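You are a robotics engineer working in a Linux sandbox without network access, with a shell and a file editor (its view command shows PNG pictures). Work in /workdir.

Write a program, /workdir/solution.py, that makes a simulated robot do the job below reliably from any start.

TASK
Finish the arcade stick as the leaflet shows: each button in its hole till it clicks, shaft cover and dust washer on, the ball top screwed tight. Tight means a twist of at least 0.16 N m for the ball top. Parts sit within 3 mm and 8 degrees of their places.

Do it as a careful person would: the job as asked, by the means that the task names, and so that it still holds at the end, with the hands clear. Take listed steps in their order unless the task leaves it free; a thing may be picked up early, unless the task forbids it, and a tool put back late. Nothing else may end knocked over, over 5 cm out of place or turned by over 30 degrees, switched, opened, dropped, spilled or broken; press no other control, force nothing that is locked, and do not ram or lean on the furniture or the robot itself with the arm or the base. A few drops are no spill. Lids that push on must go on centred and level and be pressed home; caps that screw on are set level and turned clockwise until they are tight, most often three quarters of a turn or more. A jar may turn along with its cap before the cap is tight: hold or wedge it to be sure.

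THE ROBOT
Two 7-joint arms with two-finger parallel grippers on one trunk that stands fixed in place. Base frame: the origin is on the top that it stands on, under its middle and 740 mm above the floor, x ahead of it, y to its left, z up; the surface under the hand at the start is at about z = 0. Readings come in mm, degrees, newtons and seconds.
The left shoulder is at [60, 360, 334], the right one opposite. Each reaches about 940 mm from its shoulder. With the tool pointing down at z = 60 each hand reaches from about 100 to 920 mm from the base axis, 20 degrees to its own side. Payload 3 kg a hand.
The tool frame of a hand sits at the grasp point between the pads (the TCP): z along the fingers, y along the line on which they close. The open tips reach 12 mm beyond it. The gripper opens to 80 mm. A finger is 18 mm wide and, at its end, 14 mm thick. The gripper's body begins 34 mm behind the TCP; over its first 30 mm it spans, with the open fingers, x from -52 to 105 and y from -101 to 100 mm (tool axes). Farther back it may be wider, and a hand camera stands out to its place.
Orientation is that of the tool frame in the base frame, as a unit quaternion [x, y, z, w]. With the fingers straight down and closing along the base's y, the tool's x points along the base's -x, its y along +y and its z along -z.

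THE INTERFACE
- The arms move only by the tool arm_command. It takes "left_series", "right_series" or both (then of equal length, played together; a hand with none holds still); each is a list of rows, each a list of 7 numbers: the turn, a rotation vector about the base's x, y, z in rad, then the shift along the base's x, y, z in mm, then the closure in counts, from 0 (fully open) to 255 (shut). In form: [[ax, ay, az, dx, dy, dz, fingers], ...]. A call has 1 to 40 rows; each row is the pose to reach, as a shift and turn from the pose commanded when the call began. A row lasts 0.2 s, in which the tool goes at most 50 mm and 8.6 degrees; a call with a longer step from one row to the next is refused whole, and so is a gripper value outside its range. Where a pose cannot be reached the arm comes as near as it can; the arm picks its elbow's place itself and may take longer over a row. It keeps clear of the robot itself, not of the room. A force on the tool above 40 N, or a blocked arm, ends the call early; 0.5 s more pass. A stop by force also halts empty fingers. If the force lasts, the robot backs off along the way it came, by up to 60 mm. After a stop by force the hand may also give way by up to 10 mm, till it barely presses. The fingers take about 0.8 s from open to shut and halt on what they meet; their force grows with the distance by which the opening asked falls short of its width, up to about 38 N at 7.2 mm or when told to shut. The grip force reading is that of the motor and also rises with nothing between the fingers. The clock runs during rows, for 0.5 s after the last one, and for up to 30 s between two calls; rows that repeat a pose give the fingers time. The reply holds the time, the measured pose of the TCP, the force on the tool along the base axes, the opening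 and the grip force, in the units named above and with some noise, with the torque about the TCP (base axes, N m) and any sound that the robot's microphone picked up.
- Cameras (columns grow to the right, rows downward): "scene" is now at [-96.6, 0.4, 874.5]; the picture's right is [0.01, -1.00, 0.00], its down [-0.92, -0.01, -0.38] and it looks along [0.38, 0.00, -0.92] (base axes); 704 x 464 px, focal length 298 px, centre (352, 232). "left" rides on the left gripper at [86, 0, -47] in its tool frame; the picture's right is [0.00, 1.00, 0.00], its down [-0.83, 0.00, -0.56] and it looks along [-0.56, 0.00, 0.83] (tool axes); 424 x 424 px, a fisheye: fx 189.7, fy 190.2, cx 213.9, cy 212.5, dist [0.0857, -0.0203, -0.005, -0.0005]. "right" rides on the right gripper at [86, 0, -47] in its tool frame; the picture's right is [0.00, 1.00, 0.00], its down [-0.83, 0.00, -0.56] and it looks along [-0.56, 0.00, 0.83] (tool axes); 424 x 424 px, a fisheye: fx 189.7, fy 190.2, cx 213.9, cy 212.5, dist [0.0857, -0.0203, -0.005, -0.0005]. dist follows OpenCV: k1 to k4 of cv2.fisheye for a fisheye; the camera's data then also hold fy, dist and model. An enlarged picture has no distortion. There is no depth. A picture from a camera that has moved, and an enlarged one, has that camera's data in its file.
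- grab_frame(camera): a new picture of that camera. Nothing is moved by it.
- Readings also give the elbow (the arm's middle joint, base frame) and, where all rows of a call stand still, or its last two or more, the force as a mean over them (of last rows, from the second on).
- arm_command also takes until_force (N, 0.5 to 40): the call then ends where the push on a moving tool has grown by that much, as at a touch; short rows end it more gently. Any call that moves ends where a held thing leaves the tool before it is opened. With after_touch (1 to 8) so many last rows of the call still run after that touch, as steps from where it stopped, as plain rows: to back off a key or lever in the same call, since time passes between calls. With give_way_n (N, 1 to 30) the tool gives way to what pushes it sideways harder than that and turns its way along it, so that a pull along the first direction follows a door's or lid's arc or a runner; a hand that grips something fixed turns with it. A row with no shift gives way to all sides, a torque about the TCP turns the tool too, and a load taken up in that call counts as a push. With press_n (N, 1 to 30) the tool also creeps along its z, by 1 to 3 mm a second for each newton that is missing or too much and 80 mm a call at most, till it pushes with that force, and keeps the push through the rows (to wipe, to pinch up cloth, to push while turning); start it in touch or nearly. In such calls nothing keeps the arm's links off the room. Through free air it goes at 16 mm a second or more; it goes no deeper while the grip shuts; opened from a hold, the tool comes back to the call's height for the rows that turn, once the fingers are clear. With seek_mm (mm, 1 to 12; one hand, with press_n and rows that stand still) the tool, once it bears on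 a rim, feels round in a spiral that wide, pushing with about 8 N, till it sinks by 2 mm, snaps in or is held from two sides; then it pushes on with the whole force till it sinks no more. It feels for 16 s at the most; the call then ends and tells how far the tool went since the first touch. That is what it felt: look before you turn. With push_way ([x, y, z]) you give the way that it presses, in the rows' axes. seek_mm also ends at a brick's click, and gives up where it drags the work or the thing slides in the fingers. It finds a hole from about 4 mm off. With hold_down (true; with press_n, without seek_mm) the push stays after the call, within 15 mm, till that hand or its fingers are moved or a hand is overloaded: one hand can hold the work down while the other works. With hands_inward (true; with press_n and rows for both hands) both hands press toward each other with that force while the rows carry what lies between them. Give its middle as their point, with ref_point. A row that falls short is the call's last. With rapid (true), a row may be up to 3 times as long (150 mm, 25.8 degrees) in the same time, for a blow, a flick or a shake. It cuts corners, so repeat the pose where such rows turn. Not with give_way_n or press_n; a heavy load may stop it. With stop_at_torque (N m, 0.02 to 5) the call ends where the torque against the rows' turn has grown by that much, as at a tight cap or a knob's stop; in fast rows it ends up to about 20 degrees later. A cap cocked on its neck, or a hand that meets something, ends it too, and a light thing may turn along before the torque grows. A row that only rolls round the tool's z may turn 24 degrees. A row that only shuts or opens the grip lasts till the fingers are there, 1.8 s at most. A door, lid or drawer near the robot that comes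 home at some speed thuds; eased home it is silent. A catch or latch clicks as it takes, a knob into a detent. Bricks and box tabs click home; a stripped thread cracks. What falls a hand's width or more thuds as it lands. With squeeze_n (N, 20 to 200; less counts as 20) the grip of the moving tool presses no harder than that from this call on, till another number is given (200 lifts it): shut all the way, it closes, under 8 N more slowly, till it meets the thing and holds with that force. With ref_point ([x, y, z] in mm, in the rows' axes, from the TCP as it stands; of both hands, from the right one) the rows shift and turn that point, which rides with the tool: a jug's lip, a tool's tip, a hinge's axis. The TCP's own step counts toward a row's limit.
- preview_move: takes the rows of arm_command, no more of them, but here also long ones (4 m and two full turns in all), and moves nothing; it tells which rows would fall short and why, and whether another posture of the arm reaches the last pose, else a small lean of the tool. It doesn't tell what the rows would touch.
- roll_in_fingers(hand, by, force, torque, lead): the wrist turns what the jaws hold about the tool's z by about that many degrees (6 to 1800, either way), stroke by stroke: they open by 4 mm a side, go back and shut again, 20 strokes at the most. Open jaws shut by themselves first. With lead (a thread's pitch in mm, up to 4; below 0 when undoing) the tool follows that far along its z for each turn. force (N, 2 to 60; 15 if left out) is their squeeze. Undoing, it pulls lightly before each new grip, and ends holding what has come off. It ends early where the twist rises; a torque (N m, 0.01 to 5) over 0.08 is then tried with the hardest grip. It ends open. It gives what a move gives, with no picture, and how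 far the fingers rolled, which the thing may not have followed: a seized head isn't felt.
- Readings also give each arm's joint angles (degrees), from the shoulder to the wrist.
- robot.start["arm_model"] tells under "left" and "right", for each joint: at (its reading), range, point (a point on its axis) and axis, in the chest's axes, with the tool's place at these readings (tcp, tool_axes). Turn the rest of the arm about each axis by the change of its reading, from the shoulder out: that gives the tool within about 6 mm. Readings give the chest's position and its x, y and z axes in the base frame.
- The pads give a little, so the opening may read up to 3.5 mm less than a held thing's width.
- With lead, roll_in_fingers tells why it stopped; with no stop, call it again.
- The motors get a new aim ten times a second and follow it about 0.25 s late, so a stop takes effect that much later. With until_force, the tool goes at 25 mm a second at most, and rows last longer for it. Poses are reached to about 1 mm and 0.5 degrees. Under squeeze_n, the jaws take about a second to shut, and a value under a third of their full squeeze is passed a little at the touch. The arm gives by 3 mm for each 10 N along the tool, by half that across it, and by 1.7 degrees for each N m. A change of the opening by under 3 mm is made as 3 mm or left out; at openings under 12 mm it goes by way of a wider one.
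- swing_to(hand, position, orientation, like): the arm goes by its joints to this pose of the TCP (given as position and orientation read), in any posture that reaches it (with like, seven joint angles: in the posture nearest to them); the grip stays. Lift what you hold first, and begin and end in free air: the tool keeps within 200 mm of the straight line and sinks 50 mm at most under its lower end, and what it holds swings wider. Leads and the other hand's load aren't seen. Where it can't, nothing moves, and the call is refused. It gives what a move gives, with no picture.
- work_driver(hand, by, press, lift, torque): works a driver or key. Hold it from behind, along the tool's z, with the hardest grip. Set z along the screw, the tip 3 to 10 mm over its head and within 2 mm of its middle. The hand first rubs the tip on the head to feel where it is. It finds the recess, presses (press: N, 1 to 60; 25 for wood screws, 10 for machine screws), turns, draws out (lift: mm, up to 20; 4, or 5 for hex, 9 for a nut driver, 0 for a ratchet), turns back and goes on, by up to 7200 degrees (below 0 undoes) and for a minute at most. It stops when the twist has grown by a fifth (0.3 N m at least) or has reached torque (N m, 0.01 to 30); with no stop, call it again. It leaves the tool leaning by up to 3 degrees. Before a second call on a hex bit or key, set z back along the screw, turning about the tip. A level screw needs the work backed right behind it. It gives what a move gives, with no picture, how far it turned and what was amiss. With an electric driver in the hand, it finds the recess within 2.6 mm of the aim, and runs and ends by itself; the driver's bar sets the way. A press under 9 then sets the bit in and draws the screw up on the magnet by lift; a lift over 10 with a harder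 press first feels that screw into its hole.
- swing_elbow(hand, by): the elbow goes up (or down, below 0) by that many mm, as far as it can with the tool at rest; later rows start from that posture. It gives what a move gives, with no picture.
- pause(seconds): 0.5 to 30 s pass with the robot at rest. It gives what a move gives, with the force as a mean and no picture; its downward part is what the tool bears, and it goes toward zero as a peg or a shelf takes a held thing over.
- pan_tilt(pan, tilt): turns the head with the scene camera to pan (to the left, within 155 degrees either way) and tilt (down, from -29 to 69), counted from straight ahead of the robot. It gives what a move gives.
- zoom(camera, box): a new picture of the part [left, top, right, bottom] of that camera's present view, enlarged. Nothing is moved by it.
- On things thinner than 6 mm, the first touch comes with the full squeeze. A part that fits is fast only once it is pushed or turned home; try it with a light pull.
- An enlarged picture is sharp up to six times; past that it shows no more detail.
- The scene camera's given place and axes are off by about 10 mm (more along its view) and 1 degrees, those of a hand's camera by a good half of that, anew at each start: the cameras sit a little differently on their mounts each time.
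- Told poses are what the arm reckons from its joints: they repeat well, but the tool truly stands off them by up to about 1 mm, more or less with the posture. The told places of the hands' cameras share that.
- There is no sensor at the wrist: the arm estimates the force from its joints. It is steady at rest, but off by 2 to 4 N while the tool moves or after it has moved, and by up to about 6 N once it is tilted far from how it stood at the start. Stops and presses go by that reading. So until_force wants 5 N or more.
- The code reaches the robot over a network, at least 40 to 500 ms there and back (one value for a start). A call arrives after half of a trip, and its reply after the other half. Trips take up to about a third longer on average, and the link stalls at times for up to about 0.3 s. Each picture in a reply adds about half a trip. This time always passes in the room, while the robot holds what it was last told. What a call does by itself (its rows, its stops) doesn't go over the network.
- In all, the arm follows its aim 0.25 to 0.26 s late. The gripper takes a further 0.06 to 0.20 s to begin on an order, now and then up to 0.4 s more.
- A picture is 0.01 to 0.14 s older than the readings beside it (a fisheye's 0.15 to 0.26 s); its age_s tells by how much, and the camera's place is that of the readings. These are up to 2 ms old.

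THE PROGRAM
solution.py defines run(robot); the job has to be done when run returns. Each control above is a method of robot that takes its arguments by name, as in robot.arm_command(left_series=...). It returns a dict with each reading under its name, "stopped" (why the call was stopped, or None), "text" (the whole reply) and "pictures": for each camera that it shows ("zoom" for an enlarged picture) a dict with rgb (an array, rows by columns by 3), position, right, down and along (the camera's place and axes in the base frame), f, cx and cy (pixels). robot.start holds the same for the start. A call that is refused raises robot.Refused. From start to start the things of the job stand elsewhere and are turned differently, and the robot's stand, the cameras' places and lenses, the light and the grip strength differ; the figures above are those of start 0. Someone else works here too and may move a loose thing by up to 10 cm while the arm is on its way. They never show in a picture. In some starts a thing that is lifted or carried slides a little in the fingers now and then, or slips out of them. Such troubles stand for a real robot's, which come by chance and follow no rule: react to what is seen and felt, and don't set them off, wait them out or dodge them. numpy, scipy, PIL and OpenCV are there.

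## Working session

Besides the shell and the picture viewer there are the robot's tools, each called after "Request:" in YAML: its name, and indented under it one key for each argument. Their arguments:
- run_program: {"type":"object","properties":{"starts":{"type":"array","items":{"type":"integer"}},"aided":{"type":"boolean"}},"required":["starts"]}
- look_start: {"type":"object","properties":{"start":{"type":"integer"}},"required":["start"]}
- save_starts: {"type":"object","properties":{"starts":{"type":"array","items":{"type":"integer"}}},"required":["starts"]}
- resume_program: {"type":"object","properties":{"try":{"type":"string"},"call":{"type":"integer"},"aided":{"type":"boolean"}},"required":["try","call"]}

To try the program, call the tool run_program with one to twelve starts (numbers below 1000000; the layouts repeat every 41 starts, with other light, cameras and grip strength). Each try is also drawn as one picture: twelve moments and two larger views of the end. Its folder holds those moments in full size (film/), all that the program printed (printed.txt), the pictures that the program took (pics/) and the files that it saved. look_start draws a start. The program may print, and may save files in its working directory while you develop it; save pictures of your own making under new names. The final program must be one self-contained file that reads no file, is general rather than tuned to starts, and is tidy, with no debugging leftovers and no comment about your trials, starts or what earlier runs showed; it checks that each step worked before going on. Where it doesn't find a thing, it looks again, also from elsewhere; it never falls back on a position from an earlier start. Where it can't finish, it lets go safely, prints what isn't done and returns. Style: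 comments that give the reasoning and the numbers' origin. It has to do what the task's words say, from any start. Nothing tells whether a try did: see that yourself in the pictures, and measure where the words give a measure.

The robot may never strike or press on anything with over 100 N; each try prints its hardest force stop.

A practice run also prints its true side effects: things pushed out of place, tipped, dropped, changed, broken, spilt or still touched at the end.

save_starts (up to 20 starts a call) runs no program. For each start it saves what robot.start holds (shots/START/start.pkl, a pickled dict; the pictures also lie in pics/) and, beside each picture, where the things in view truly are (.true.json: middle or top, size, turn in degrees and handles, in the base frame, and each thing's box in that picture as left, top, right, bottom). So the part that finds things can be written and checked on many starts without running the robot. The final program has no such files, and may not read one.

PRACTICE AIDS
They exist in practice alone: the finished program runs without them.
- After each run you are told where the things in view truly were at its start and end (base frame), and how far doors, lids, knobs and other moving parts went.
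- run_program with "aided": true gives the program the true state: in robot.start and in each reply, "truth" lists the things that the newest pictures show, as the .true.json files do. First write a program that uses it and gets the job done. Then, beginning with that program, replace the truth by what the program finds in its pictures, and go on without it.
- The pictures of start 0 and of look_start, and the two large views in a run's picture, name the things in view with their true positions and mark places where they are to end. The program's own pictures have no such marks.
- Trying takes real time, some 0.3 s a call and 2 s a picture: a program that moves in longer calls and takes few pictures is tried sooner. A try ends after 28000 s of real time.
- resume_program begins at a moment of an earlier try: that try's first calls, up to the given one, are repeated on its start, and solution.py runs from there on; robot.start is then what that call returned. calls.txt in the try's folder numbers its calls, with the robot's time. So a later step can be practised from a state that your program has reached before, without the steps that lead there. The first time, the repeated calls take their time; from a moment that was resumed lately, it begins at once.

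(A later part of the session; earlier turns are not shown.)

```bash
cd /workdir; cat src/f_planning.py
```

```text
# ------------------------------------------------------------------------------------ planning

# From so far over a grasp and back along the tool the camera sees the part well past the fingers.
HOVER = (25., 35.)
BARRED = 1e5  # the price of a pose at which the hand would hit something
LANE_X = 420.  # along this line both arms reach everywhere, clear of their own columns
PITCHES = (-36, 60)  # beyond these the hand touches the table with a part standing on it
STRAIGHT = 13.  # with more pitch than this the finger tips come too low over the other buttons

# How a part goes on: where its foot meets the case (over the panel), how far it is lowered from
# there, how far it must have gone to be surely in its hole or over the shaft, the hardest push for
# that, the pitches that the hand may have, and the price of setting it down to take it anew.
# A button's chamfers alone let it sink by 3.5 mm, and past 8 mm the fingers would meet its
# neighbours. The washer is hard to get off the bare table. The ball turns about the tool's axis.
Entry = namedtuple("Entry", "height depth least push pitches regrasp")
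ENTRIES = {**{step.kind: Entry(0, 8, 6, 18, (-STRAIGHT, STRAIGHT), 30) for step in BUTTON_STEPS},
           COVER: Entry(37, 37, 22, 12, (-STRAIGHT, STRAIGHT), 30),
           WASHER: Entry(37, 28, 22, 8, (-STRAIGHT, 45), 300),
           BALL: Entry(37, 9, 2, 8, (0, 0), 30)}


class Option(namedtuple("Option", "cost arm pose opening")):
    """A way to hold a part or to put it somewhere; the least costly one in reach is taken."""

    def is_like(self, other):
        return self.arm is other.arm and self.pose.steps_to(other.pose, 30, 20) < 1

    def regret(self, bad):
        """What it costs more once another has ended in a setback: a little for the same arm, more
        for a like pose, and most for putting the fingers of either arm in the very same place."""
        same = (distance(self.pose.at, bad.pose.at) < 2
                and abs(self.pose.axes[:, 1] @ bad.pose.axes[:, 1]) > 0.99)
        return 5 * (self.arm is bad.arm) + 15 * self.is_like(bad) + 40 * same


class Room:
    """How high things stand over each cell of the map, as layers with a price for entering."""
    # The price of each mm that fingers or hand dip into a layer, and how many mm count: for what is
    # known, with three margins, and for what is guessed, without a margin and with one.
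    PRICES = ((1e6, 10), (2, 10), (0.7, 10), (4, 60), (0.3, 60))

    def __init__(self, case, board, spots, guess):
        known = np.where((from_arm_feet() < ARM_FOOT_RADIUS) | (MAP[..., 0] > WALL_X), 900., 0.)
        lumps = [case.block().skin(300) + 1.5 * UP, *(box.skin(1000) for box in MAST),
                 *(part.skin() for part in case.fittings()),
                 *(Part(spot.kinds[0], spot.at).skin() for spot in spots)]
        if board:
            lumps += [board.corners() + Board.HEIGHT * UP,
                      *(board.world(peg + 5 * circle(8) + Board.PEG_HEIGHT * UP)
                        for peg in Board.PEGS)]
        for points in lumps:
            known = np.maximum(known, footprint(points) * points[:, 2].max())
        self.taken = np.maximum(known, guess) > 0

        def widened(heights, by):
            return cv2.dilate(heights.astype(np.float32), disc(by / CELL))

        self.layers = np.dstack([*(widened(known, by) for by in (2, 6, 12)),
                                 guess, widened(guess, 16)])

    def dips(self, points):
        column, row = np.clip(np.round(cells(points)).astype(int), 0,
                              np.array(MAP.shape[1::-1]) - 1).T
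        return np.maximum(0., (self.layers[row, column] - points[:, 2:]).max(0))

    def risk(self, arm, pose, hand):
        """The price of standing at this pose; hand is what outline() gives."""
        fingers, body = (pose.world(points) for points in hand)
        groups = [fingers - UP, np.vstack([body - 3 * UP, around(arm.wrist(pose), 75)])]
        return sum(price * min(dip, most) for points in groups
                   for dip, (price, most) in zip(self.dips(points), self.PRICES))

    def sees(self, eye, target):
        return self.dips(np.linspace(target, eye, 40)[2:])[[0, 3]].max() == 0

    def way_out(self, part):
        """The shift that takes the part farthest from what stands round it."""
        base = part.at - (part.depth - 2) * UP + part.shape.radius * circle(8)
        return min(35 * circle(16), key=lambda way: sum(
            self.dips(base + share * way).sum() for share in (0.3, 0.6, 1, 1.4)))

    def clearings(self, near):
        """Places on the bare table with much room round them and in easy reach, best first."""
        room = cv2.distanceTransform((~self.taken).astype(np.uint8), cv2.DIST_L2, 5) * CELL
        handy = (np.abs(MAP - [335, 0, 0]) < [185, 400, 1]).all(-1) & (from_arm_feet() > 260)
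        worth = handy * (np.minimum(room, 90) + 0.1 * np.minimum(from_arm_feet(), 380)
                         - 0.03 * np.linalg.norm(MAP - near, axis=-1))
        for _ in range(7):
            place = MAP[np.unravel_index(worth.argmax(), worth.shape)]
            worth = worth * (np.linalg.norm(MAP - place, axis=-1) > 70)
            yield place


# The last link of the arm is a drum round the tool's axis behind the hand.
HAND_BODY = np.vstack([*(box.skin(9) for box in HAND_BOXES),
                       *(50 * circle(24) - back * UP for back in range(110, 291, 30))])


@lru_cache(None)
def outline(opening):
    return np.vstack([box.skin(4) for box in finger_boxes(opening)]), HAND_BODY


def laden_outline(arm):
    fingers, body = outline(round(arm.opening))
    return np.vstack([fingers, arm.held.skin()]) if arm.held else fingers, body


def climbs(pose, height):
    """Ways from the pose up to that height: straight up and, from a leaning pose, back along the
    tool, which keeps the wrist away from an overhanging shoulder."""
    rise = max(0., height - pose.at[2])
    slanted = [pose.raised(0, rise / -pose.axes[2, 2])] if abs(pose.pitch) > STRAIGHT else []
    return slanted + [pose.raised(rise)]


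def route(room, arm, goal, *onward):
    """Poses that lead up, across and down to the goal, such that the onward ones are in reach
    too. A low way is preferred: what slips from the fingers then has not far to fall."""
    arm.face(goal)
    hand = laden_outline(arm)

    def price(path):
        # Straight up from where the hand stands is always free.
        legs = path if distance(path[0].at[:2], arm.pose.at[:2]) < 1 else [arm.pose, *path]
        legs = [a.way_to(b, 20, 10) for a, b in zip(legs, legs[1:])]
        risk = sum(max(room.risk(arm, pose.raised(-10), hand) for pose in leg) for leg in legs)
        strain = np.mean(np.sort([arm.strain(pose) for leg in legs for pose in leg])[-5:])
        return risk + strain + path[-2].at[2] / 20 + 2 * len(path)

    direct = [[start, end, goal] for height in (108, 135, 200, 300)[arm.held is None:]
              for start, end in product(climbs(arm.pose, height), climbs(goal, height))]
    by_lane = [[start, *(Pose([LANE_X, *p.at[1:]], p.yaw) for p in (start, end)), end, goal]
               for start, end, _ in direct]
    ways = [way for paths in (direct, by_lane)
            for way in sorted(zip(map(price, paths), paths), key=lambda way: way[0])[:3]]
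    for cost, path in sorted(ways, key=lambda way: way[0]):
        if cost < BARRED and arm.reaches(*path, *onward):
            return path
    arm.cramped = True
    return None


def loosen(room, arm):
    """Short steps take a cramped arm to where it moves more freely."""
    def price(pose):
        return (arm.strain(pose) + room.risk(arm, pose, laden_outline(arm))
                + (abs(pose.at[0] - LANE_X) - pose.at[2]) / 20)

    for _ in range(3):
        steps = 30 * unit(grid((-1, 0, 1), (-1, 0, 1), (0, 1)))
        for pose in sorted((arm.pose.placed(arm.pose.at + step) for step in steps), key=price):
            if price(pose) < BARRED and arm.reaches(pose) and arm.go(pose, 10, until_force=8):
                break


def by_cost(room, options):
    """The options from the least costly on. The room's price is slow to reckon, so it is added
    only to those that come up."""
    queue = sorted((option.cost, k, False) for k, option in enumerate(options))
    while queue:
        cost, k, priced = heapq.heappop(queue)
        _, arm, pose, opening = options[k]
        if priced:
            yield options[k]._replace(cost=cost)
        else:
            cost += room.risk(arm, pose, outline(round(opening)))
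            if cost < BARRED:
                heapq.heappush(queue, (cost, k, True))


def righting_pitch(held):
    """The tool's pitch at which the held part stands most nearly upright."""
    return float(np.degrees(np.arctan2(held.axis[0], -held.axis[2])))


def held_tilt(held, pitch):
    return angle(Pose(np.zeros(3), 0, pitch).axes @ held.axis, UP)


def least_tilt(held):
    """How nearly upright the hand can stand the part on the table, with 3 degrees to spare."""
    return held_tilt(held, np.clip(righting_pitch(held), PITCHES[0] + 3, PITCHES[1] - 3))


def goes_on(held, leeway=0.):
    """Whether the part can go on as it is held."""
    if held.kind is BALL:
        return held_tilt(held, 0) < 1 + leeway
    pitch, (least, most) = righting_pitch(held), ENTRIES[held.kind].pitches
    return least - leeway < pitch < most + leeway and held_tilt(held, pitch) < 5


def under_floor(pose, floor):
    """How much higher the pose must be for its finger tips to clear the floor."""
    return max(0., floor + 1.5 - pose.world([(-9, 0, TIPS), (9, 0, TIPS)])[:, 2].min())


def grasp_pose(part, yaw, pitch, aside=0.):
    """The part's grip lies 4 mm short of the finger tips, toward their lower corner; a ball taken
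    straight lies in the middle of the pads. aside shifts the grasp along the tool's x.
    Also tells by how much the floor keeps the tips from getting that far down."""
    pose, bottom = Pose(np.zeros(3), yaw, pitch), part.at[2] - part.depth
    floor = PANEL if bottom > Board.PEG_HEIGHT else min(bottom, Board.HEIGHT)
    if part.at[2] - floor < 3:  # of so flat a part nothing but that corner gets a hold
        aside = -pitch
    bite = np.array([np.clip(aside - 6 * np.sin(np.radians(pitch)), -7, 7), 0,
                     3 if part.kind is BALL and abs(pitch) < STRAIGHT else 8])
    along = abs(part.axis @ pose.axes[:, 1]) > 0.7  # taken end to end
    pose = pose.placed(part.at + (0 if along else part.shape.grip) * part.axis - pose.axes @ bite)
    short = under_floor(pose, floor)
    return pose.raised(short), short


def grasps(room, arms, part, onward, inertia):
    """Every way to take the part, priced by how well it can then be stood upright and brought to
    its seat; inertia weighs the way there."""
    options, skin, ends = [], part.skin() - part.at, part.ends()
    for part in ends if part.tilt > 45 else [max(ends, key=lambda end: end.axis[2])]:
        yaws = heading(part.axis) * (15 < part.tilt < 165) + np.arange(0, 360, 15)
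        for yaw, pitch, aside in grid(yaws, np.arange(PITCHES[0], PITCHES[1] + 1, 3), (0, -5, 5)):
            pose, short = grasp_pose(part, yaw, pitch, aside)
            held, opening = part.seen_from(pose), np.ptp(skin @ pose.axes[:, 1]) + 10
            needed = righting_pitch(held)
            left = least_tilt(held)
            cost = (0.4 * abs(needed) + 3 * abs(aside) + 10 * short
                    + 2 * max(0., left - part.shape.topple / 2) + 80 * (left > part.shape.topple)
                    + 25 * (not room.sees(arms[0].eye(pose.raised(*HOVER)).at, part.at)))
            for arm in arms:
                pose = Pose(pose.at, arm.unwound(pose.at, yaw), pitch)
                own = arm.strain(pose) + inertia * arm.effort(pose)
                own += onward(arm, needed) if goes_on(held) else ENTRIES[part.kind].regrasp
                options.append(Option(cost + own, arm, pose, opening))
    # The last resort, dearer than any grasp with room for the fingers: shut tips on top of it.
    over = at_height(part.at, part.skin()[:, 2].max() + TIPS + 12)
    return options + [Option(600 + arm.strain(pose) + inertia * arm.effort(pose), arm, pose, 0)
                      for arm, yaw in product(arms, yaws)
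                      for pose in [Pose(over, arm.unwound(over, yaw))]]


def next_grasp(room, arms, part, onward):
    """The price of taking up a part that is set down so; one that leans needs a steep pitch."""
    if part.tilt < part.shape.topple:
        return min(arm.strain(Pose(part.at, arm.easy_yaw(part.at))) + onward(arm, 0)
                   for arm in arms)
    poses = [(arm, grasp_pose(part, arm.unwound(part.at, heading(part.axis) + side), pitch)[0])
             for arm in arms for side, pitch in ((0, PITCHES[1] - 3), (180, PITCHES[0] + 6))]
    return min(100., *(arm.strain(pose) + room.risk(arm, pose, outline(46)) for arm, pose in poses))


def holding(held, foot, yaw, pitch):
    """The pose of the tool that puts the held part's foot at this point."""
    pose = Pose(np.zeros(3), yaw, pitch)
    return pose.placed(foot - pose.axes @ held.foot)


def placings(arm, held, foot, pitches):
    """Every way to bring the held part's foot to this point and let go there."""
    options, opening = [], np.ptp(held.skin()[:, 1]) + 9
    for yaw, pitch in grid(np.arange(0, 360, 15), pitches):
        pose = holding(held, foot, arm.unwound(foot, yaw), pitch)
        low = held.carried_by(pose)
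        pose = pose.raised(foot[2] + low.depth - low.at[2])
        pose = pose.raised(under_floor(pose, foot[2]))
        cost = 4 * held_tilt(held, pitch) + arm.strain(pose) + arm.effort(pose)
        options.append(Option(cost, arm, pose, opening))
    return options


def prospects(room, arms, kind, foot):
    """Gives onward(arm, pitch): how much worse than the best it is for an arm that holds such a
    part at that pitch to bring its foot to this point. At worst it hands the part over."""
    part, entry = Part(kind, 200 * UP), ENTRIES[kind]
    pitches = [p for p in range(*PITCHES, 3) if entry.pitches[0] <= p <= entry.pitches[1]]

    def price(arm, pitch):
        options = placings(arm, part.seen_from(grasp_pose(part, 0, pitch)[0]), foot, [pitch])
        return next((option.cost for option in by_cost(room, options)), BARRED)

    prices = np.array([[price(arm, pitch) for pitch in pitches] for arm in arms])
    prices = np.minimum(prices - prices.min(), entry.regrasp)
    return lambda arm, pitch: np.interp(pitch, pitches, prices[arms.index(arm)])
```

```bash
cd /workdir; cat src/g_job.py; cat dev/hook.py dev/trace.py; cat tools/ed.py tools/f.sh tools/show.sh; cat dev/t34.py
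```

```text
# ------------------------------------------------------------------------------------- the job

TRUST = 0.45  # the least support of a fit that is acted on; a wrong one gets about 0.3
ATTEMPTS = 16  # for one step; each regrasp and each slip uses one up


class Job:
    def __init__(self, robot):
        self.robot, self.scene = robot, Camera(robot, "scene")
        self.arms = [Arm(robot, side) for side in ("left", "right")]
        self.done, self.case, self.board, self.table = [], None, None, None
        self.spots = []
        self.tried = []  # places at which the present step's part was looked for in vain
        self.choice, self.regrets = [], []  # the last option taken, and those that ended badly
        self.onward = None  # the prospects of that part at its seat
        self.at_seat = False  # whether that part has been let go at its seat
        self.ball_axis = UP  # as the ball was last set down

    # Moving about

    def room(self):
        spots = [spot for spot in self.spots if spot.alone > 0.6]
        return Room(self.case, self.board, spots, self.table.guess_heights())

    def other(self, arm):
        return self.arms[arm is self.arms[0]]

    def choose(self, room, options, *over):
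        """The least costly option that an arm can reach, and the way to a pose so far over it."""
        failed = []
        options = [o._replace(cost=o.cost + sum(map(o.regret, self.regrets))) for o in options]
        for option in by_cost(room, options):
            _, arm, pose, _ = option
            if not any(option.is_like(f) and crowding(f.pose) < crowding(pose) + 1 for f in failed):
                self.park([self.other(arm)])  # only one arm is over the table at a time
                path = route(room, arm, pose.raised(*over), pose)
                if path:
                    self.choice = [option]
                    return option, path
                failed.append(option)
            if len(failed) > 40:
                break
        raise Setback("no free way is in reach")

    def park(self, arms):
        for arm in arms:
            if arm.pose.at[2] < arm.home.at[2] - 10 or self.table is None:
                high = at_height(arm.pose.at, arm.home.at[2])
                path = (route(self.room(), arm, arm.home) if self.table else
                        [arm.pose.placed(high), arm.pose.placed([LANE_X, *high[1:]]), arm.home])
                expect(path, f"the {arm.side} arm has no free way back")
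                arm.travel(*path)
            arm.swing(arm.home)
            if arm.pose.steps_to(arm.home, 10, 5) > 1:
                arm.travel(arm.home)

    # Looking

    def survey(self):
        self.park(self.arms)
        view = self.scene.zoom(FIELD)
        if self.case is None or support([view], self.case) < 0.6:
            case = find_case(view, self.done)
            expect(case, "the case is not to be seen")
            self.case = case
        self.table = Survey(view, self.case, self.board)
        self.spots = self.table.spots
        for spot in self.spots:
            if WASHER in spot.kinds and spot.alone > 0.8 and spot.levels[0] == Board.SEAT:
                self.board = find_board(view, spot.at) or self.board

    def calibrate_hand(self, arm):
        """Views of the case from all round, near and far, tell how the camera sits on the hand."""
        self.survey()
        room, views, sides = self.room(), [], []
        arm.camera.error = np.zeros(6)
        for side, height in ((-25, 250), (-90, 150), (25, 135), (90, 190), (-55, 190), (55, 150)):
            pose = Pose(at_height(self.case.at, height), arm.easy_yaw(self.case.at) + side)
            # So far back the camera faces the middle of the panel.
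            pose = pose.placed(pose.world([0.67 * (height + 47 - PANEL) - 86, 0, 0]))
            path = route(room, arm, pose) or route(room, arm, pose.placed([330, 0, height]))
            if path:
                arm.travel(*path)
                views.append(arm.look(self.case.world(grid((-105, 115), (-80, 80), [0.]))))
                sides.append(side)
                if len(views) > 3 and np.ptp(sides) > 140:
                    break
        error, case = calibrate(views, *rough_calibration(views, self.case), (8, 1), 10)
        expect(all(support([corrected(view, error)], case) > 0.6 for view in views),
               "the views of the case disagree")
        arm.camera.error, self.case = error, case

    def calibrate_scene(self):
        """The case, as the hands measured it, tells how the scene camera stands."""
        self.park(self.arms)
        self.scene.error = np.zeros(6)
        view = self.scene.zoom(FIELD)
        seen = find_case(view, self.done)
        expect(seen and distance(seen.at, self.case.at) < 60, "the case was moved")
        error = np.r_[(self.case.at - seen.at) @ view.axes, 0, 0, 0]
        self.scene.error, _ = calibrate([view], self.case, error, (12, 1.2), 0.01)

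    def outlooks(self):
        """The spots that the scene camera shows, near and far; then those that the hand cameras
        show, stretch by stretch, looking back at what the scene camera cannot see."""
        yield self.spots
        for field in OUTFIELDS:
            table = Survey(self.scene.zoom(field), self.case, self.board)
            self.table.other &= table.other
            yield table.spots
        room = self.room()
        for y, x in product((0, 280, -280, -560, 560), (490, 330)):
            at = np.array([x, y, 300.])
            options = [Option(0.1 * abs(yaw - 180) + arm.strain(pose), arm, pose, 80)
                       for arm, yaw in product(self.arms, range(90, 271, 45))
                       for pose in [Pose(at, arm.unwound(at, yaw))]]
            with suppress(Setback):
                (_, arm, _, _), path = self.choose(room, options, 0)
                arm.closure = 0
                arm.travel(*path)
                view = arm.look(at_height(arm.pose.world([-110, 0, 0]), 0) + 210 * circle(8))
                yield Survey(view, self.case, self.board).spots

    def locate(self, kind):
        """The spot that looks most like this kind. One on the panel is in the way and so goes
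        first; each try at a spot in vain cuts its worth."""
        found = []
        for spots in self.outlooks():
            for spot in [spot for spot in spots if kind in spot.kinds]:
                misses = sum(distance(spot.at, place) < 15 for place in self.tried)
                urgency = 5 if PANEL in spot.levels else 1
                found.append((spot.likeness(kind) * urgency * 0.35 ** misses, spot))
            if any(worth > 0.3 for worth, _ in found):
                break
        expect(any(worth > 0.01 for worth, _ in found), f"no {kind.name} is to be seen")
        return max(found, key=lambda pair: pair[0])[1]

    def examine(self, arm, spot, guess):
        """The part at this spot, as the hand camera sees it from over the grasp."""
        view = arm.look(around(guess.at, 42))
        view.screens += [self.case, self.board] if self.board else [self.case]
        fits = [recognise(view, spot.guesses(kind), reach)
                for kind, reach in product(spot.kinds, (7, 16))]
        if max(trust for _, trust in fits) < 0.65 and guess.kind is not BALL:
            fits.append(spot.leaning(view, guess.kind, 12))
        # From straight above, ball and red button look alike; then the scene camera's word holds.
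        part, trust = max(fits, key=lambda fit: fit[1] + 0.1 * (fit[0].kind is guess.kind))
        # Bits of the furniture pass for white parts more easily than for coloured ones.
        if trust < TRUST + 0.1 * (part.colour == "white") or part.kind is not guess.kind:
            self.tried.append(spot.at)
            raise Setback(f"no {guess.kind.name} is at {spot.at[:2].round()}")
        if part.kind is BALL:
            return find_socket(view, part) or guess.placed(part.at)
        return part

    def inspect_ball(self, arm):
        """A ball may lie on any side, so the other hand looks where its hole is."""
        looker, room = self.other(arm), self.room()
        # The hands face each other over the middle of the table, clear of all that stands on it.
        for hand in (arm, looker):
            pose = Pose([360, 90 * hand.sign, 220], -90 * hand.sign)
            path = route(room, hand, pose)
            expect(path, "the ball cannot be shown to the other hand")
            hand.travel(*path)
            hand.raise_elbow()  # a low elbow would leave the wrist no room to bend
            hand.travel(Pose(pose.at, pose.yaw, -60))
        for eye, pitch in ((looker, -60), (arm, -60), (looker, -5)):
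            arm.travel(Pose(arm.pose.at, arm.pose.yaw, pitch))
            held = arm.held.carried_by(arm.tool)
            view = eye.look(around(held.at, 26))
            view.screens += arm.screens()
            ball = fit([view], Part(BALL, held.at, view.at - held.at), 3, 0.01, (6, 4, 2, 1, 1))
            ball = find_socket(view, ball)
            if ball:
                arm.held = Part(BALL, arm.held.at, ball.axis @ arm.tool.axes)
                return
        arm.held = Part(BALL, arm.held.at, (0, 1, -0.5))  # only a pad can hide it from all three

    def measure_held(self, arm):
        """The jaws centre the part, but along their pads it may have slid and turned."""
        view, frame = arm.look(around(arm.tool.world(arm.held.at), 36)), arm.tool.axes
        guess = arm.held.carried_by(arm.tool)
        if guess.colour == "white":
            guess.colour = "any"  # what lies behind it may now be lighter as well as darker
        turning = 0.01 if guess.kind is BALL else (1.5, 6, 1.5)
        fits = [fit([view], guess.placed(guess.at, turn(frame[:, 1], swivel) @ guess.axes),
                    (5, 1, 5), turning, (6, 4, 2.5, 1.5, 1, 1), frame=frame)
                for swivel in ((0,) if guess.kind is BALL else (0, -18, 18, -36, 36))]
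        part = max(fits, key=lambda part: support([view], part) + 0.1 * (part is fits[0]))
        expect(support([view], part) > 0.3, "the part is not seen in the fingers")
        arm.held = part.seen_from(arm.tool)
        return part

    def measure_case(self, arm, step, screens):
        """The step's seat alone shows too few edges, so some button holes are in view too."""
        view = arm.look(np.vstack([around(self.case.mouth(step), 45),
                                   self.case.world((10, -7, 0) + 35 * circle(8))]))
        case = fit([view], self.case, (3, 3, 0.01), (0.01, 0.01, 0.5), (5, 3, 2, 1, 1), screens)
        expect(support([view], case, screens) > TRUST, "the case is not where it was")
        self.case = case

    def measure_seated(self, arm, step):
        """How far the step's part stands over its seat; infinite if it is not there."""
        seated = self.case.seated(step)
        self.measure_case(arm, step, [seated])
        seated, screens = self.case.seated(step), [self.case]
        view = arm.look(around(seated.at, 40))
        play = 1.2 if step.kind is WASHER else 0.4  # its own on the cover, and that of the cover
        part = max((fit([view], seated, (play, play, 8), 1, reaches, screens)
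                    for reaches in ((2, 1, 1), (6, 4, 2, 1, 1))),
                   key=lambda part: support([view], part, screens))
        return part.at[2] - seated.at[2] if support([view], part, screens) > TRUST else np.inf

    # Handling

    def way_in(self, step):
        """Where the step's part has its foot when the hand has all but lowered it."""
        entry = ENTRIES[step.kind]
        return self.case.mouth(step) + (entry.height - entry.depth + 1.5) * UP

    def fetch(self, step):
        """Finds a part for this step, grips and lifts it; gives the arm that holds it, or None
        if the part first had to be drawn out to where it can be gripped."""
        kind, spot = step.kind, self.locate(step.kind)
        self.spots = [other for other in self.spots if distance(other.at, spot.at) > 12]
        self.table.other &= ~grown(spot.patch, 2)
        room, arm = self.room(), None
        self.onward = prospects(room, self.arms, kind, self.way_in(step))
        part = Part(kind, spot.at, self.ball_axis if kind is BALL else UP).resting(spot.levels[0])
        # Each look may call for another grasp, but the hand grows ever less willing to move on.
        for inertia in (1, 5, 25, 125, 625):
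            option, path = self.choose(room, grasps(room, self.arms, part, self.onward, inertia),
                                       *HOVER)
            option.arm.closure = closure_for(option.opening)
            if option.arm is arm and arm.pose.steps_to(path[-1], 15, 16) < 1:
                break
            arm = option.arm
            arm.follow(path)
            part = self.examine(arm, spot, part)
        else:
            raise Setback(f"the views of the {kind.name} disagree")
        arm.travel(path[-1], option.pose.raised(HOVER[0]), pace=15)
        arm.go(option.pose, pace=3, until_force=8)
        expect(distance(arm.pose.at, option.pose.at) < 2.5, "the fingers met something")
        if option.opening == 0:
            self.draw_out(arm, room.way_out(part))
            return None
        if grasp_pose(part, option.pose.yaw, option.pose.pitch)[1] > 2:
            arm.go(option.pose.raised(-4.5), pace=0.5, until_force=5)  # the tips feel for the floor
        # The thin cover and washer get the lightest grip there is.
        arm.set_jaws(0, squeeze_n=20 if kind.shape.bore else 200)
        expect(arm.opening > 5, f"the {kind.name} is not between the fingers")
        held = min(part.seen_from(arm.tool).ends(), key=least_tilt)
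        arm.held = held.placed(held.at * [1, 0, 1])
        arm.travel(arm.pose.raised(HOVER[0]), arm.pose.raised(*HOVER), pace=20)
        return arm

    def draw_out(self, arm, way):
        """The pads hold a part better than its ground does, so it slides along under them."""
        arm.go(arm.pose.raised(-20), pace=1.5, until_force=6)
        arm.go(arm.pose.placed(arm.pose.at + way), pace=1.5, press_n=6)
        arm.travel(arm.pose.raised(40), pace=10)

    def let_go(self, arm, rise):
        arm.held = None
        arm.set_jaws(arm.opening + 10)
        arm.travel(arm.pose.raised(rise), pace=15)

    def set_down(self, arm):
        """Stands the held part on a free spot, as upright as the hand can get it."""
        room = self.room()
        best = np.clip(righting_pitch(arm.held), *PITCHES)
        pitches = [*(best - np.sign(best) * np.arange(0, min(abs(best), 13), 3)), 0]
        options = [o._replace(cost=o.cost + next_grasp(room, self.arms, part, self.onward))
                   for place in room.clearings(arm.pose.at)
                   for o in placings(arm, arm.held, place, pitches)
                   for part in [arm.held.carried_by(o.pose)]]
        option, path = self.choose(room, options, 30)
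        arm.follow(path)
        arm.go(option.pose.raised(8), pace=10, until_force=8)
        arm.go(option.pose.raised(-1), pace=1.5, until_force=6)
< truncated lines 284-306 >
...) + entry.height * UP
            rim = holding(arm.held, foot, arm.pose.yaw, pitch())
            arm.travel(rim.raised(4), pace=10)
            # It takes the harder push for a chamfer to draw part and hand to the middle.
            for force in (8, entry.push):
                if not entered():
                    arm.go(rim.raised(-entry.depth), pace=1.2, until_force=force)
            if not entered():
                arm.stay(3, press_n=8, seek_mm=3, push_way=[0, 0, -1])
                arm.go(arm.pose.raised(max(0., rim.at[2] - entry.depth - arm.pose.at[2])), pace=4)
            expect(arm.opening > 5, "the part slipped from the fingers")
            if entered():
                self.at_seat = True
                return
            arm.travel(rim.raised(22), pace=10)
        raise Setback(f"the {step.kind.name} does not go on")

    def press_home(self, arm, step):
        """Shut fingers press the button till it clicks; its tabs hold it only 1 mm too high, too
        little to see. They give at about 17 N, and the arm yields 3 mm for each 10 N."""
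        def clicks(under):
            arm.go(home.raised(-under), pace=1., until_force=35)
            return "snap" in arm.text or "click" in arm.text

        def bears():
            """One that is home already does not click again, but takes more than its tabs do."""
            return arm.push > 22 or "stopped in row" in arm.text

        # A leaning hand keeps its lean, and presses with the lower edge of its finger tips.
        home = Pose(np.zeros(3), arm.pose.yaw, arm.pose.pitch)
        home = home.placed(self.case.seated(step).at + step.kind.shape.top * UP
                           - home.axes @ [-np.clip(home.pitch, -8, 8), 0, TIPS])
        arm.set_jaws(0, squeeze_n=20)
        arm.go(home.raised(4), pace=3, until_force=8)
        straight = arm.pose.at[2] < home.at[2] + 7  # a cocked button is not to be forced
        fast = straight and (clicks(6) or clicks(10) or bears())
        arm.go(home.raised(8), pace=10)  # the force falling off may itself stop this move
        arm.travel(home.raised(32), pace=15)
        expect(fast, f"the {step.kind.name} does not click home")

    def screw_tight(self, arm, step):
        """The ball runs down about 6 turns. The hand creeps up its round top meanwhile, so it is
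        set back to the ball's middle after every 4 strokes."""
        grip = self.case.seated(step).at + 6 * UP
        for _ in range(12):
            if arm.held is None:
                arm.closure = closure_for(46)
                arm.travel(Pose(grip, arm.pose.yaw), pace=8)
            arm.held = None
            # Half as much again as the 0.16 N m asked for covers the error of the reading.
            arm.read(self.robot.roll_in_fingers(hand=arm.side, by=600, torque=0.24, lead=1))
            arm.closure = closure_for(arm.opening)
            tight = "rose to the torque" in arm.text
            if tight:
                break
        arm.travel(Pose(grip + 45 * UP, arm.pose.yaw), pace=15)
        expect(tight, "the ball top does not get tight")

    def return_to_seat(self, step):
        """Looks from several sides for a part that was let go at its seat. Gives the arm that
        then stands over it, or None if the part is gone."""
        over, room = self.case.seated(step).at + 60 * UP, self.room()
        for side in (0, -70, 70):
            options = [Option(abs(swerve) + arm.strain(pose) + arm.effort(pose), arm, pose, 50)
                       for arm, swerve in product(self.arms, (0, -30, 30))
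                       for pose in [Pose(over, arm.easy_yaw(over) + side + swerve)]]
            (_, arm, _, _), path = self.choose(room, options, 0)
            arm.closure = closure_for(50)
            arm.follow(path)
            if self.measure_seated(arm, step) < np.inf:
                return arm
        self.at_seat = False
        return None

    def attempt(self, step):
        """Tells whether the step is done; if not, its part was moved for a better grasp."""
        self.survey()
        arm = self.at_seat and self.return_to_seat(step)
        if not arm:
            arm = self.fetch(step)
            if not arm:
                return False
            if step.kind is BALL and goes_on(arm.held, leeway=8):
                self.inspect_ball(arm)
            if (not goes_on(arm.held, leeway=8)
                    or self.onward(arm, righting_pitch(arm.held)) >= ENTRIES[step.kind].regrasp):
                self.set_down(arm)
                return False
            self.put_on(arm, step)
            if step.kind is not BALL:
                self.let_go(arm, 25 if step in BUTTON_STEPS else 50)
        if step in BUTTON_STEPS:
            self.press_home(arm, step)
        elif step.kind is BALL:
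            self.screw_tight(arm, step)
        # The camera tells heights to about 1 mm.
        expect(self.measure_seated(arm, step) < 2.5, f"the {step.kind.name} is not in its seat")
        return True

    def recover(self):
        """Puts down what is still held and lifts the hands clear."""
        for arm in self.arms:
            if arm.cramped and self.table:
                loosen(self.room(), arm)
            arm.stay()
            if arm.held and arm.opening > 5:
                self.set_down(arm)
            elif arm.closure == 255 and arm.opening > 5:
                self.let_go(arm, 60)
            arm.held = None

    def persist(self, action, *arguments):
        """Tries an action until it works; False from it means that it is to be gone on with."""
        upset = False
        for _ in range(ATTEMPTS):
            try:
                if upset:
                    self.recover()
                upset = False
                if action(*arguments) is not False:
                    return True
            except (Setback, self.robot.Refused) as trouble:
                print(f"Setback: {trouble}")
                upset, self.regrets, self.choice = True, self.regrets + self.choice, []
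        return False

    def run(self):
        if (all(self.persist(self.calibrate_hand, arm) for arm in self.arms)
                and self.persist(self.calibrate_scene)):
            for step in STEPS:
                self.at_seat, self.tried, self.regrets = False, [], []
                if not self.persist(self.attempt, step):
                    self.persist(self.recover)
                    break
                self.done.append(step)
        self.persist(self.park, self.arms)
        missing = [step.kind.name for step in STEPS if step not in self.done]
        print("Not done: " + ", ".join(missing) if missing else "The arcade stick is finished.")


def run(robot):
    Job(robot).run()


# ---- development only
import builtins as _b, pickle as _pk, time as _t, traceback as _tb
np.set_printoptions(precision=2,suppress=True,linewidth=200)
_log=open('log.txt','w')
def log(*a): _b.print(*a,file=_log,flush=True)
def _extra(r): return ' | '.join(l for l in r['text'].split('\n') if not l.startswith(('left_','right_','time_s','chest','head','stops so','left joints allow','right joints allow')))
class Proxy:
    def __init__(s,robot):
        s._r=robot;s.start=robot.start;s.Refused=robot.Refused;s._f=open('calls.pkl','wb');s.n=0;s.truth=robot.start.get('truth');s._dump('start',{},robot.start)
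    def _dump(s,name,kw,r): _pk.dump((name,kw,dict(r)),s._f);s._f.flush()
    def __getattr__(s,name):
        def call(**kw):
            s.n+=1
            try: r=getattr(s._r,name)(**kw)
            except s.Refused as e:
                log(f'  [{s.n}] REFUSED',name,e);s._dump(name,kw,{'refused':str(e)});raise
            s._dump(name,kw,r)
            if r.get('truth'): s.truth=r['truth']
            side='left' if 'left_series' in kw or kw.get('hand')=='left' else 'right'
            o={k:v for k,v in kw.items() if 'series' not in k and k!='box'}
            if 'time_s' in r: log(f"  [{s.n}] {r['time_s']}s {name[:3]} {side[0]} {len(kw.get(side+'_series',[]))} {o or ''} at",r[side+'_position'],'f',r[side+'_force'],'tz',r[side+'_ft_torque'][2],'w',r[side+'_gripper_width'],_extra(r)[:260])
            elif name=='preview_move': log(f'  [{s.n}] preview',side[0],_extra(r)[:150])
            else: log(f'  [{s.n}]',name,o)
            return r
        return call
# traces of the job's steps against the truth (development only)
_P=[None];_n=[0]
def _truth(kind,at):
    T=[o for o in (_P[0].truth or []) if kind.name in o['name']]
    if not T: return ''
    o=min(T,key=lambda o:distance(o['centre'],at));return f"off {at-np.array(o['centre'])} true tilt {o['tilt']}"
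def _snap(view,bodies,tag,screens=()):
    im=np.clip(view.rgb*1.15,0,255).astype(np.uint8);im=cv2.resize(im,None,fx=1.5,fy=1.5,interpolation=cv2.INTER_CUBIC)
    for b in bodies:
        pts,n,off,sure=trace(view,b,1.5,screens)
        for p,s in zip(view.pixels(pts)*1.5,sure): cv2.circle(im,(int(p[0]),int(p[1])),1,(0,255,255) if s>.5 else (255,0,255),-1)
    cv2.putText(im,f'{_P[0].n} {tag}',(3,16),0,.55,(255,255,0));cv2.imwrite(f'v{_P[0].n:03d}.jpg',im[...,::-1])
_views=open('views.pkl','wb');_last=[None]
def _wrap(cls,name,after=None,before=None):
    f=getattr(cls,name) if cls else globals()[name]
    def g(*a,**k):
        if before: before(*a,**k)
        t=_t.process_time();r=f(*a,**k)
        if after: after(r,*a,**k)
        return r
    setattr(cls,name,g) if cls else globals().__setitem__(name,g)
def _b2(b): return (type(b).__name__,b.at,b.axes,getattr(b,'half',None),getattr(getattr(b,'kind',None),'name',None))
def _look(v,arm,*a):
    _last[0]=v;_pk.dump(dict(n=_P[0].n,side=arm.side,rgb=v.rgb.astype(np.uint8),at=v.at,axes=v.axes,f=v.f,c=v.centre,tool=_b2(arm.tool),opening=arm.opening,
        arms=[(_b2(x.tool),x.opening,x.held and _b2(x.held)) for x in _J[0].arms],case=_b2(_J[0].case),done=len(_J[0].done),truth=_P[0].truth),_views);_views.flush()
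_wrap(Arm,'look',_look)
_rec=[]
_wrap(None,'recognise',lambda r,v,g,reach:_rec.append((r,reach)) if reach>5 else None)
_wrap(Job,'choose',lambda r,s,room,o,*ab:log('CHOOSE',r[0].arm.side,r[0].pose.at,'yaw',round(r[0].pose.yaw),'pitch',round(r[0].pose.pitch,1),'cost',round(r[0].cost,1),'best',round(min(x.cost for x in o),1),'crowd',round(crowding(r[0].pose),1),'way',[int(p.at[2]) for p in r[1]]))
_ex=Job.examine
def _examine(s,arm,spot,g):
    _rec.clear();kind=g.kind
    try: return _ex(s,arm,spot,g)
    finally:
        if _rec:
            (p,t),lv=max(_rec,key=lambda r:r[0][1]);_snap(_last[0],[p],f'{p.kind.name} {t:.2f}')
            log('EXAMINE',kind.name,'spot',_truth(kind,spot.at),'| found',p.kind.name,p.at,'tilt',round(p.tilt,1),_truth(p.kind,p.at),[(r[0].kind.name[:3],lv,round(float(r[1]),2)) for r,lv in _rec])
Job.examine=_examine
def _held(p,s,arm):
    v=_last[0]
    log('HELD',arm.held.at,'axis',arm.held.axis,'support',round(support([v],p),2),_truth(p.kind,p.at));_snap(v,[p,s.case],'held')
_wrap(Job,'measure_held',_held)
_mc=Job.measure_case
def _mcase(s,arm,st,sc):
    o=s.case
    try: _mc(s,arm,st,sc)
    finally: v=_last[0];_snap(v,[s.case],'case',sc);log('CASE',s.case.at,round(heading(s.case.axes[:,0]),2),'moved',s.case.at-o.at,'support',round(support([v],s.case,sc),2))
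Job.measure_case=_mcase
_wrap(Job,'measure_seated',lambda r,s,arm,st:(log('SEATED',st.kind.name,round(r,2),_truth(st.kind,s.case.seated(st).at)),_snap(_last[0],[s.case.seated(st)],f'seated {r:.1f}',[s.case.block()])))
_wrap(None,'calibrate',lambda r,vs,*a:log('CALIB',r[0][:3],np.degrees(r[0][3:]),r[1].at,round(heading(r[1].axes[:,0]),2),[round(float(support([corrected(v,r[0])],r[1])),2) for v in vs],[(o['centre'],o['yaw']) for o in _P[0].truth or [] if 'case' in o['name']]))
_wrap(Job,'attempt',before=lambda s,st:log('=== STEP',STEPS.index(st),st.kind.name))
_wrap(Job,'survey',lambda r,s:log('SURVEY',' '.join(f"{p.kinds[0].name[:3]}({p.at[0]:.0f},{p.at[1]:.0f})" for p in s.spots if p.alone>.7),'board',s.board and s.board.at))
_wrap(None,'find_socket',lambda r,v,b:(log('SOCKET',r and (r.axis,round(r.tilt,1)),_truth(BALL,b.at)),_snap(v,[r or b],'socket')))
_wrap(Job,'inspect_ball',lambda r,s,arm:log('INSPECTED',arm.held.axis,round(held_tilt(arm.held,0),1)))
_wrap(None,'loosen',lambda r,room,a:log('LOOSENED',a.side,a.pose.at,a.joints))
_wrap(None,'prospects',lambda r,room,arms,k,f:log('PROSPECTS',f[:2],*[np.round([r(a,p) for p in (-12,-6,0,6,12)]) for a in arms]))
_wrap(Job,'locate',lambda r,s,k:log('LOCATE',r.at,round(r.likeness(k),2),'alone',round(r.alone,2),r.levels))
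def print(*a): _b.print(f'[{_P[0].n}]',*a);log('!!!',*a)
_J=[None]
def run(robot):
    _P[0]=robot=Proxy(robot);_J[0]=job=Job(robot)
    try: main(job)
    except Exception: log(_tb.format_exc());raise
    finally: log('CPU',_t.process_time())
def main(job): job.run()
def sub(f,a,b):
    s=open(f).read();assert s.count(a)==1,(f,a,s.count(a));open(f,'w').write(s.replace(a,b))
def meth(f,name,new):
    s=open(f).read();assert s.count(f"    def {name}(")==1;a=s.index(f"    def {name}(");b=a
    while True:
        b=s.index("\n\n",b+1)
        if s[b+2:b+10] in ("    def ","    # Ha","    # Lo","    # Mo","    @pro","    @sta") or s[b+2]=="\n": break
    open(f,'w').write(s[:a]+new.strip('\n')+s[b:])
def func(f,name,new):
    s=open(f).read();a=s.index(f"\ndef {name}(")+1;b=s.find("\n\n\n",a)
    open(f,'w').write(s[:a]+new.strip('\n')+(s[b:] if b>0 else "\n"))
A,B,C,D,E,F,G=[f'/workdir/src/{n}.py' for n in 'a_geometry b_things c_vision d_arms e_table f_planning g_job'.split()]
f () 
{ 
    awk -v a=$2 -v b=$3 '/^  \[[0-9]+\]/{n=substr($1,2)+0} n>=a&&n<=b' runs/$1/log.txt | grep -v "preview\|zoom" | sed 's/the force on the tool changed by as much.*/FORCE/' | cut -c1-${4:-210}
}
#!/bin/bash
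# the job-level lines of a run's log
grep -v "^  \[" /workdir/runs/$1/log.txt | cut -c1-${2:-230}
exec(open('/workdir/dev/lib.py').read())
import re,time
ims=[]
for run in sys.argv[1:]:
    V=views(run);log=open(f'runs/{run}/log.txt').read().split('\n');n=0;loc=None
    for l in log:
        m=re.match(r'  \[(\d+)\]',l)
        if m: n=int(m[1])
        if l.startswith('LOCATE'): loc=np.array(re.search(r'\[([^\]]*)\]',l)[1].split(),float);lv=eval(l[l.rindex('['):])
        if l.startswith('EXAMINE'):
            ts=[float(x) for x in re.findall(r"\d, (0\.\d+)\)",l)]
            if max(ts)>=0.65: continue
            kind=KINDS[' '.join(l.split()[1:3])]
            if kind is BALL: continue
            v=V[n]['view'];v.screens.append(V[n]['case']);t=time.process_time()
            part,tr=recognise(v,ways_to_lean(kind,loc,lv[-1]),12)
            T=[o for o in V[n]['truth'] or [] if kind.name in o['name']]
            o=T and min(T,key=lambda o:distance(o['centre'],part.at))
            print(run,n,kind.name,'rest',max(ts),'lean',round(tr,2),'tilt',round(part.tilt),'| true',o and (np.round(part.at-o['centre'],1),o['tilt']),round(time.process_time()-t,1),'s')
            ims.append(overlay(v,[part],text=f'{run} {n}\n{tr:.2f}',crop=200))
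tile(ims[:48],8)
```

```bash
cd /workdir; sed -n 280,312p src/g_job.py; ls runs/042; tools/show.sh 042/95 | tail -60; ls dev tools; cat dev/x4.py dev/x8.py
```

```text
        option, path = self.choose(room, options, 30)
        arm.follow(path)
        arm.go(option.pose.raised(8), pace=10, until_force=8)
        arm.go(option.pose.raised(-1), pace=1.5, until_force=6)
        if arm.held.kind is BALL:
            ball = arm.held.carried_by(arm.tool)
            self.ball_axis = ball.axis if ball.tilt > SPHERE.topple else UP
        self.let_go(arm, 60)

    def put_on(self, arm, step):
        """Lowers the held part into its hole or over the shaft."""
        def pitch():
            most = {BALL: 0, WASHER: 8}.get(step.kind, 90)
            return np.clip(righting_pitch(arm.held), planned - most, planned + most)

        def entered():
            return rim.at[2] - arm.pose.at[2] > entry.least

        entry, planned = ENTRIES[step.kind], 0 if step.kind is BALL else righting_pitch(arm.held)
        options = placings(arm, arm.held, self.way_in(step), [planned])
        arm.follow(self.choose(self.room(), options, entry.depth + 20)[1])
        for _ in range(3):
            self.measure_case(arm, step, [self.measure_held(arm)])
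            # A washer that has tipped between the pads is tipped back by the cover's rim.
            expect(goes_on(arm.held, leeway=8) or step.kind is WASHER,
                   "the part has turned in the fingers")
            foot = self.case.mouth(step) + entry.height * UP
            rim = holding(arm.held, foot, arm.pose.yaw, pitch())
            arm.travel(rim.raised(4), pace=10)
            # It takes the harder push for a chamfer to draw part and hand to the middle.
            for force in (8, entry.push):
                if not entered():
                    arm.go(rim.raised(-entry.depth), pace=1.2, until_force=force)
dev:
ba1.pkl
ba1.py
base.py
build.sh
chroma.py
fk.py
hook.py
lib.py
mkwhite.py
picio.py
prof.py
t1.py
t10.py
t11.py
t12.py
t13.py
t2.py
t20.py
t21.py
t22.py
t23.py
t24.py
t25.py
t26.py
t27.py
t28.py
t29.py
t3.py
t30.py
t31.py
t32.py
t33.py
t34.py
t4.py
t5.py
t6.py
t7.py
t8.py
t9.py
trace.py
x1.py
x10.py
x2.py
x3.py
x4.py
x5.py
x6.py
x7.py
x8.py
x9.py

tools:
ed.py
f.sh
mont.py
resume.py
show.sh
stats.py
# deliberate drops: each step's first carry(ies) end with the part let fall somewhere
import random as _rnd
_drops={}
_po=Job.put_on
def _tstate(kind): return [(o['centre'],o['tilt']) for o in _P[0].truth if kind.name in o['name']]
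def _put_on(s,arm,step):
    k=STEPS.index(step);n=_drops[k]=_drops.get(k,0)+1
    R=_rnd.Random(int(s.case.at[0]/7)*131+int(s.case.at[1]/7)*17+k*5+n+int(_P[0].start['left_position'][0]))
    if n>(2 if step.kind in(WASHER,COVER) else 1): return _po(s,arm,step)
    mode=R.choice(['panel','panel','hole','tip','table']) if k<6 else R.choice(['tip','table']) if k in(6,9) else ['table','panel'][n-1]
    room=s.room()
    if mode in('panel','hole'):
        if mode=='panel': at=s.case.world([R.uniform(-110,110),R.uniform(-65,65),0]);h=R.uniform(25,55)
        else: at=s.case.mouth(R.choice(STEPS[k:6]))+[R.uniform(-4,4),R.uniform(-4,4),0];h=14
        opts=placings(arm,arm.held,at+h*UP,[R.uniform(-10,10)])
    else:
        at=next(room.clearings(np.array([R.uniform(200,450),R.uniform(-300,100),0])));h=R.uniform(60,105)
        opts=placings(arm,arm.held,at+h*UP,[R.uniform(35,58) if mode=='tip' else R.uniform(-10,10)])
    o,path=s.choose(room,opts,5);arm.travel(*path,o.pose)
    arm.held=None;arm.closure=0;arm.go(o.pose.moved(np.array([R.uniform(-12,12),R.uniform(-12,12),10,0,0,0])*(mode!='hole')),pace=10);arm.go(arm.pose.raised(30))
    arm.look(around(at,90));log('DROPPED',mode,at,round(h),_tstate(step.kind))
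    raise Setback('dev drop')
Job.put_on=_put_on
# realistic drops: the jaws open at a random row of the carry to the seat
import random as _rnd
_drops={};_arm=[None];_R=_rnd.Random()
_po=Job.put_on;_cmd=Arm.command
def _tstate(kind): return [(o['centre'],o['tilt']) for o in _P[0].truth if kind.name in o['name']]
def _command(a,rows,**o):
    if _arm[0] is a and len(rows)>3 and np.linalg.norm(rows[-1][3:5])>40:
        k=_R.randrange(1,len(rows)-1);rows=[r[:6]+[r[6] if i<k else 60] for i,r in enumerate(rows[:k+3])];_arm[0]=None
        kind=a.held.kind;a.held=None;a.closure=60;_cmd(a,rows);a.stay(8);a.look(around(at_height(a.pose.at,0),200));log('DROPPED',a.pose.at,_tstate(kind))
        raise Setback('dev drop')
    return _cmd(a,rows,**o)
Arm.command=_command
def _put_on(s,arm,step):
    k=STEPS.index(step);n=_drops[k]=_drops.get(k,0)+1
    _R.seed(int(s.case.at[0]/7)*131+k*5+n+int(_P[0].start['left_position'][0]))
    if k>=5 and n<=(2 if k>6 else 1): _arm[0]=arm
    try: return _po(s,arm,step)
    finally: _arm[0]=None
Job.put_on=_put_on
ATTEMPTS=12ls: cannot access 'runs/042': No such file or directory
grep: /workdir/runs/042/95/log.txt: No such file or directory
```

```bash
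cd /workdir; ls runs | tail -30; d=$(ls -d runs/042*95* | head -1); echo $d; tools/show.sh $(basename $d) | tail -70
```

```text
040_start25
040_start26
040_start27
040_start28
040_start29
040_start30
041_start82
041_start83
041_start84
041_start85
041_start86
041_start87
041_start88
041_start89
041_start90
041_start91
041_start92
041_start93
042_start100
042_start101
042_start102
042_start103
042_start104
042_start105
042_start94
042_start95
042_start96
042_start97
042_start98
042_start99
runs/042_start95
LOCATE [510.99 197.85  23.  ] 0.16 alone 0.57 [22.0, 10.0, 0]
PROSPECTS [311.53 112.79] [ 4.  9. 11.  5.  1.] [2. 2. 2. 2. 2.]
CHOOSE right [509.39 198.77  31.55] yaw 150 pitch 36.0 cost 71.4 best 9.9 crowd 0.0 way [399, 135, 84]
EXAMINE dust washer spot off [170.99 -82.15   0.  ] true tilt 39 | found dust washer [517.09 173.91   1.  ] tilt 0.0 off [ 177.09 -106.09  -22.  ] true tilt 39 [('dus', 7, 0.14), ('dus', 16, 0.2)]
!!! Setback: no dust washer is at [511. 198.]
=== STEP 8 dust washer
SURVEY bal(472,241) board [331.2  275.44  -0.  ]
CHOOSE left [490.   0. 300.] yaw -180 pitch 0.0 cost 20.0 best 0.0 crowd 0.0 way [400, 300, 300]
CHOOSE left [330.   0. 300.] yaw -180 pitch 0.0 cost 20.0 best 0.0 crowd 0.0 way [299, 300, 300]
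CHOOSE left [490. 280. 300.] yaw -135 pitch 0.0 cost 24.5 best 4.5 crowd 0.0 way [299, 300, 300]
CHOOSE right [330. 280. 300.] yaw 180 pitch 0.0 cost 33.5 best 3.5 crowd 0.0 way [400, 300, 300]
CHOOSE right [ 490. -280.  300.] yaw 135 pitch 0.0 cost 34.5 best 4.5 crowd 0.0 way [300, 300, 300]
CHOOSE left [ 330. -280.  300.] yaw -180 pitch 0.0 cost 23.5 best 3.5 crowd 0.0 way [399, 300, 300]
CHOOSE right [ 490. -560.  300.] yaw 135 pitch 0.0 cost 37.0 best 7.0 crowd 0.0 way [400, 300, 300]
CHOOSE right [ 330. -560.  300.] yaw 90 pitch 0.0 cost 39.0 best 9.0 crowd 0.0 way [299, 300, 300]
CHOOSE left [490. 560. 300.] yaw -135 pitch 0.0 cost 27.0 best 7.0 crowd 0.0 way [399, 300, 300]
CHOOSE left [330. 560. 300.] yaw 90 pitch 0.0 cost 29.0 best 9.0 crowd 0.0 way [299, 300, 300]
LOCATE [517.62 182.9   23.  ] 0.06 alone 0.6 [22.0, 10.0, 0]
PROSPECTS [311.53 112.79] [ 4.  9. 11.  5.  1.] [2. 2. 2. 2. 2.]
CHOOSE left [516.02 183.83  31.55] yaw -210 pitch 36.0 cost 87.9 best 10.3 crowd 0.0 way [300, 135, 84]
EXAMINE dust washer spot off [177.62 -97.1    0.  ] true tilt 39 | found dust washer [519.76 178.64  10.97] tilt 0.1 off [ 179.76 -101.36  -12.03] true tilt 39 [('dus', 7, 0.17), ('dus', 16, 0.18)]
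!!! Setback: no dust washer is at [518. 183.]
=== STEP 8 dust washer
!!! Setback: a move was stopped
LOOSENED left [518.6 185.2 299.5] [-146.0, 2.0, 161.6, 124.7, -164.0, -22.5, -24.4]
=== STEP 8 dust washer
!!! Setback: the left arm has no free way back
LOOSENED left [518.7 185.3 299.4] [-146.0, 2.0, 161.6, 124.7, -163.9, -22.4, -24.5]
=== STEP 8 dust washer
!!! Setback: the left arm has no free way back
LOOSENED left [518.7 185.3 299.4] [-146.0, 2.0, 161.6, 124.7, -163.9, -22.4, -24.5]
=== STEP 8 dust washer
!!! Setback: the left arm has no free way back
LOOSENED left [518.7 185.3 299.4] [-146.0, 2.0, 161.6, 124.7, -163.9, -22.4, -24.5]
=== STEP 8 dust washer
!!! Setback: the left arm has no free way back
LOOSENED left [518.7 185.3 299.4] [-146.0, 2.0, 161.6, 124.7, -163.9, -22.4, -24.5]
!!! Setback: the left arm has no free way back
LOOSENED left [518.7 185.3 299.4] [-146.0, 2.0, 161.6, 124.7, -163.9, -22.4, -24.5]
!!! Setback: the left arm has no free way back
LOOSENED left [518.7 185.3 299.4] [-146.0, 2.0, 161.6, 124.7, -163.9, -22.4, -24.5]
!!! Setback: the left arm has no free way back
LOOSENED left [518.7 185.3 299.4] [-146.0, 2.0, 161.6, 124.7, -163.9, -22.5, -24.5]
!!! Setback: the left arm has no free way back
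LOOSENED left [518.7 185.3 299.4] [-146.0, 2.0, 161.6, 124.7, -163.9, -22.4, -24.5]
!!! Setback: the left arm has no free way back
LOOSENED left [518.7 185.3 299.4] [-146.0, 2.0, 161.6, 124.7, -163.9, -22.5, -24.5]
!!! Setback: the left arm has no free way back
LOOSENED left [518.6 186.3 299.4] [-146.0, 2.0, 161.4, 124.8, -163.6, -22.5, -24.9]
!!! Setback: the left arm has no free way back
LOOSENED left [518.6 186.3 299.4] [-146.0, 2.0, 161.4, 124.8, -163.6, -22.5, -24.9]
!!! Setback: the left arm has no free way back
LOOSENED left [518.6 186.3 299.4] [-146.0, 2.0, 161.4, 124.8, -163.6, -22.5, -24.9]
!!! Setback: the left arm has no free way back
LOOSENED left [518.6 186.3 299.4] [-146.0, 2.0, 161.4, 124.8, -163.6, -22.5, -24.9]
!!! Setback: the left arm has no free way back
LOOSENED left [518.6 186.3 299.4] [-146.0, 2.0, 161.4, 124.8, -163.6, -22.5, -24.9]
!!! Setback: the left arm has no free way back
LOOSENED left [518.5 186.4 298.1] [-146.0, 1.9, 161.3, 124.9, -163.4, -22.3, -25.2]
!!! Setback: the left arm has no free way back
LOOSENED left [518.5 186.4 298.1] [-146.0, 1.9, 161.3, 124.9, -163.4, -22.3, -25.2]
!!! Setback: the left arm has no free way back
LOOSENED left [518.5 186.4 298.1] [-146.0, 1.9, 161.3, 124.9, -163.4, -22.3, -25.2]
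!!! Setback: the left arm has no free way back
LOOSENED left [518.5 186.4 298.1] [-146.0, 1.9, 161.3, 124.9, -163.4, -22.3, -25.2]
!!! Setback: the left arm has no free way back
LOOSENED left [518.5 186.4 298.1] [-146.0, 1.9, 161.3, 124.9, -163.4, -22.3, -25.2]
!!! Setback: the left arm has no free way back
!!! Not done: dust washer, ball top
CPU 152.542100057
```

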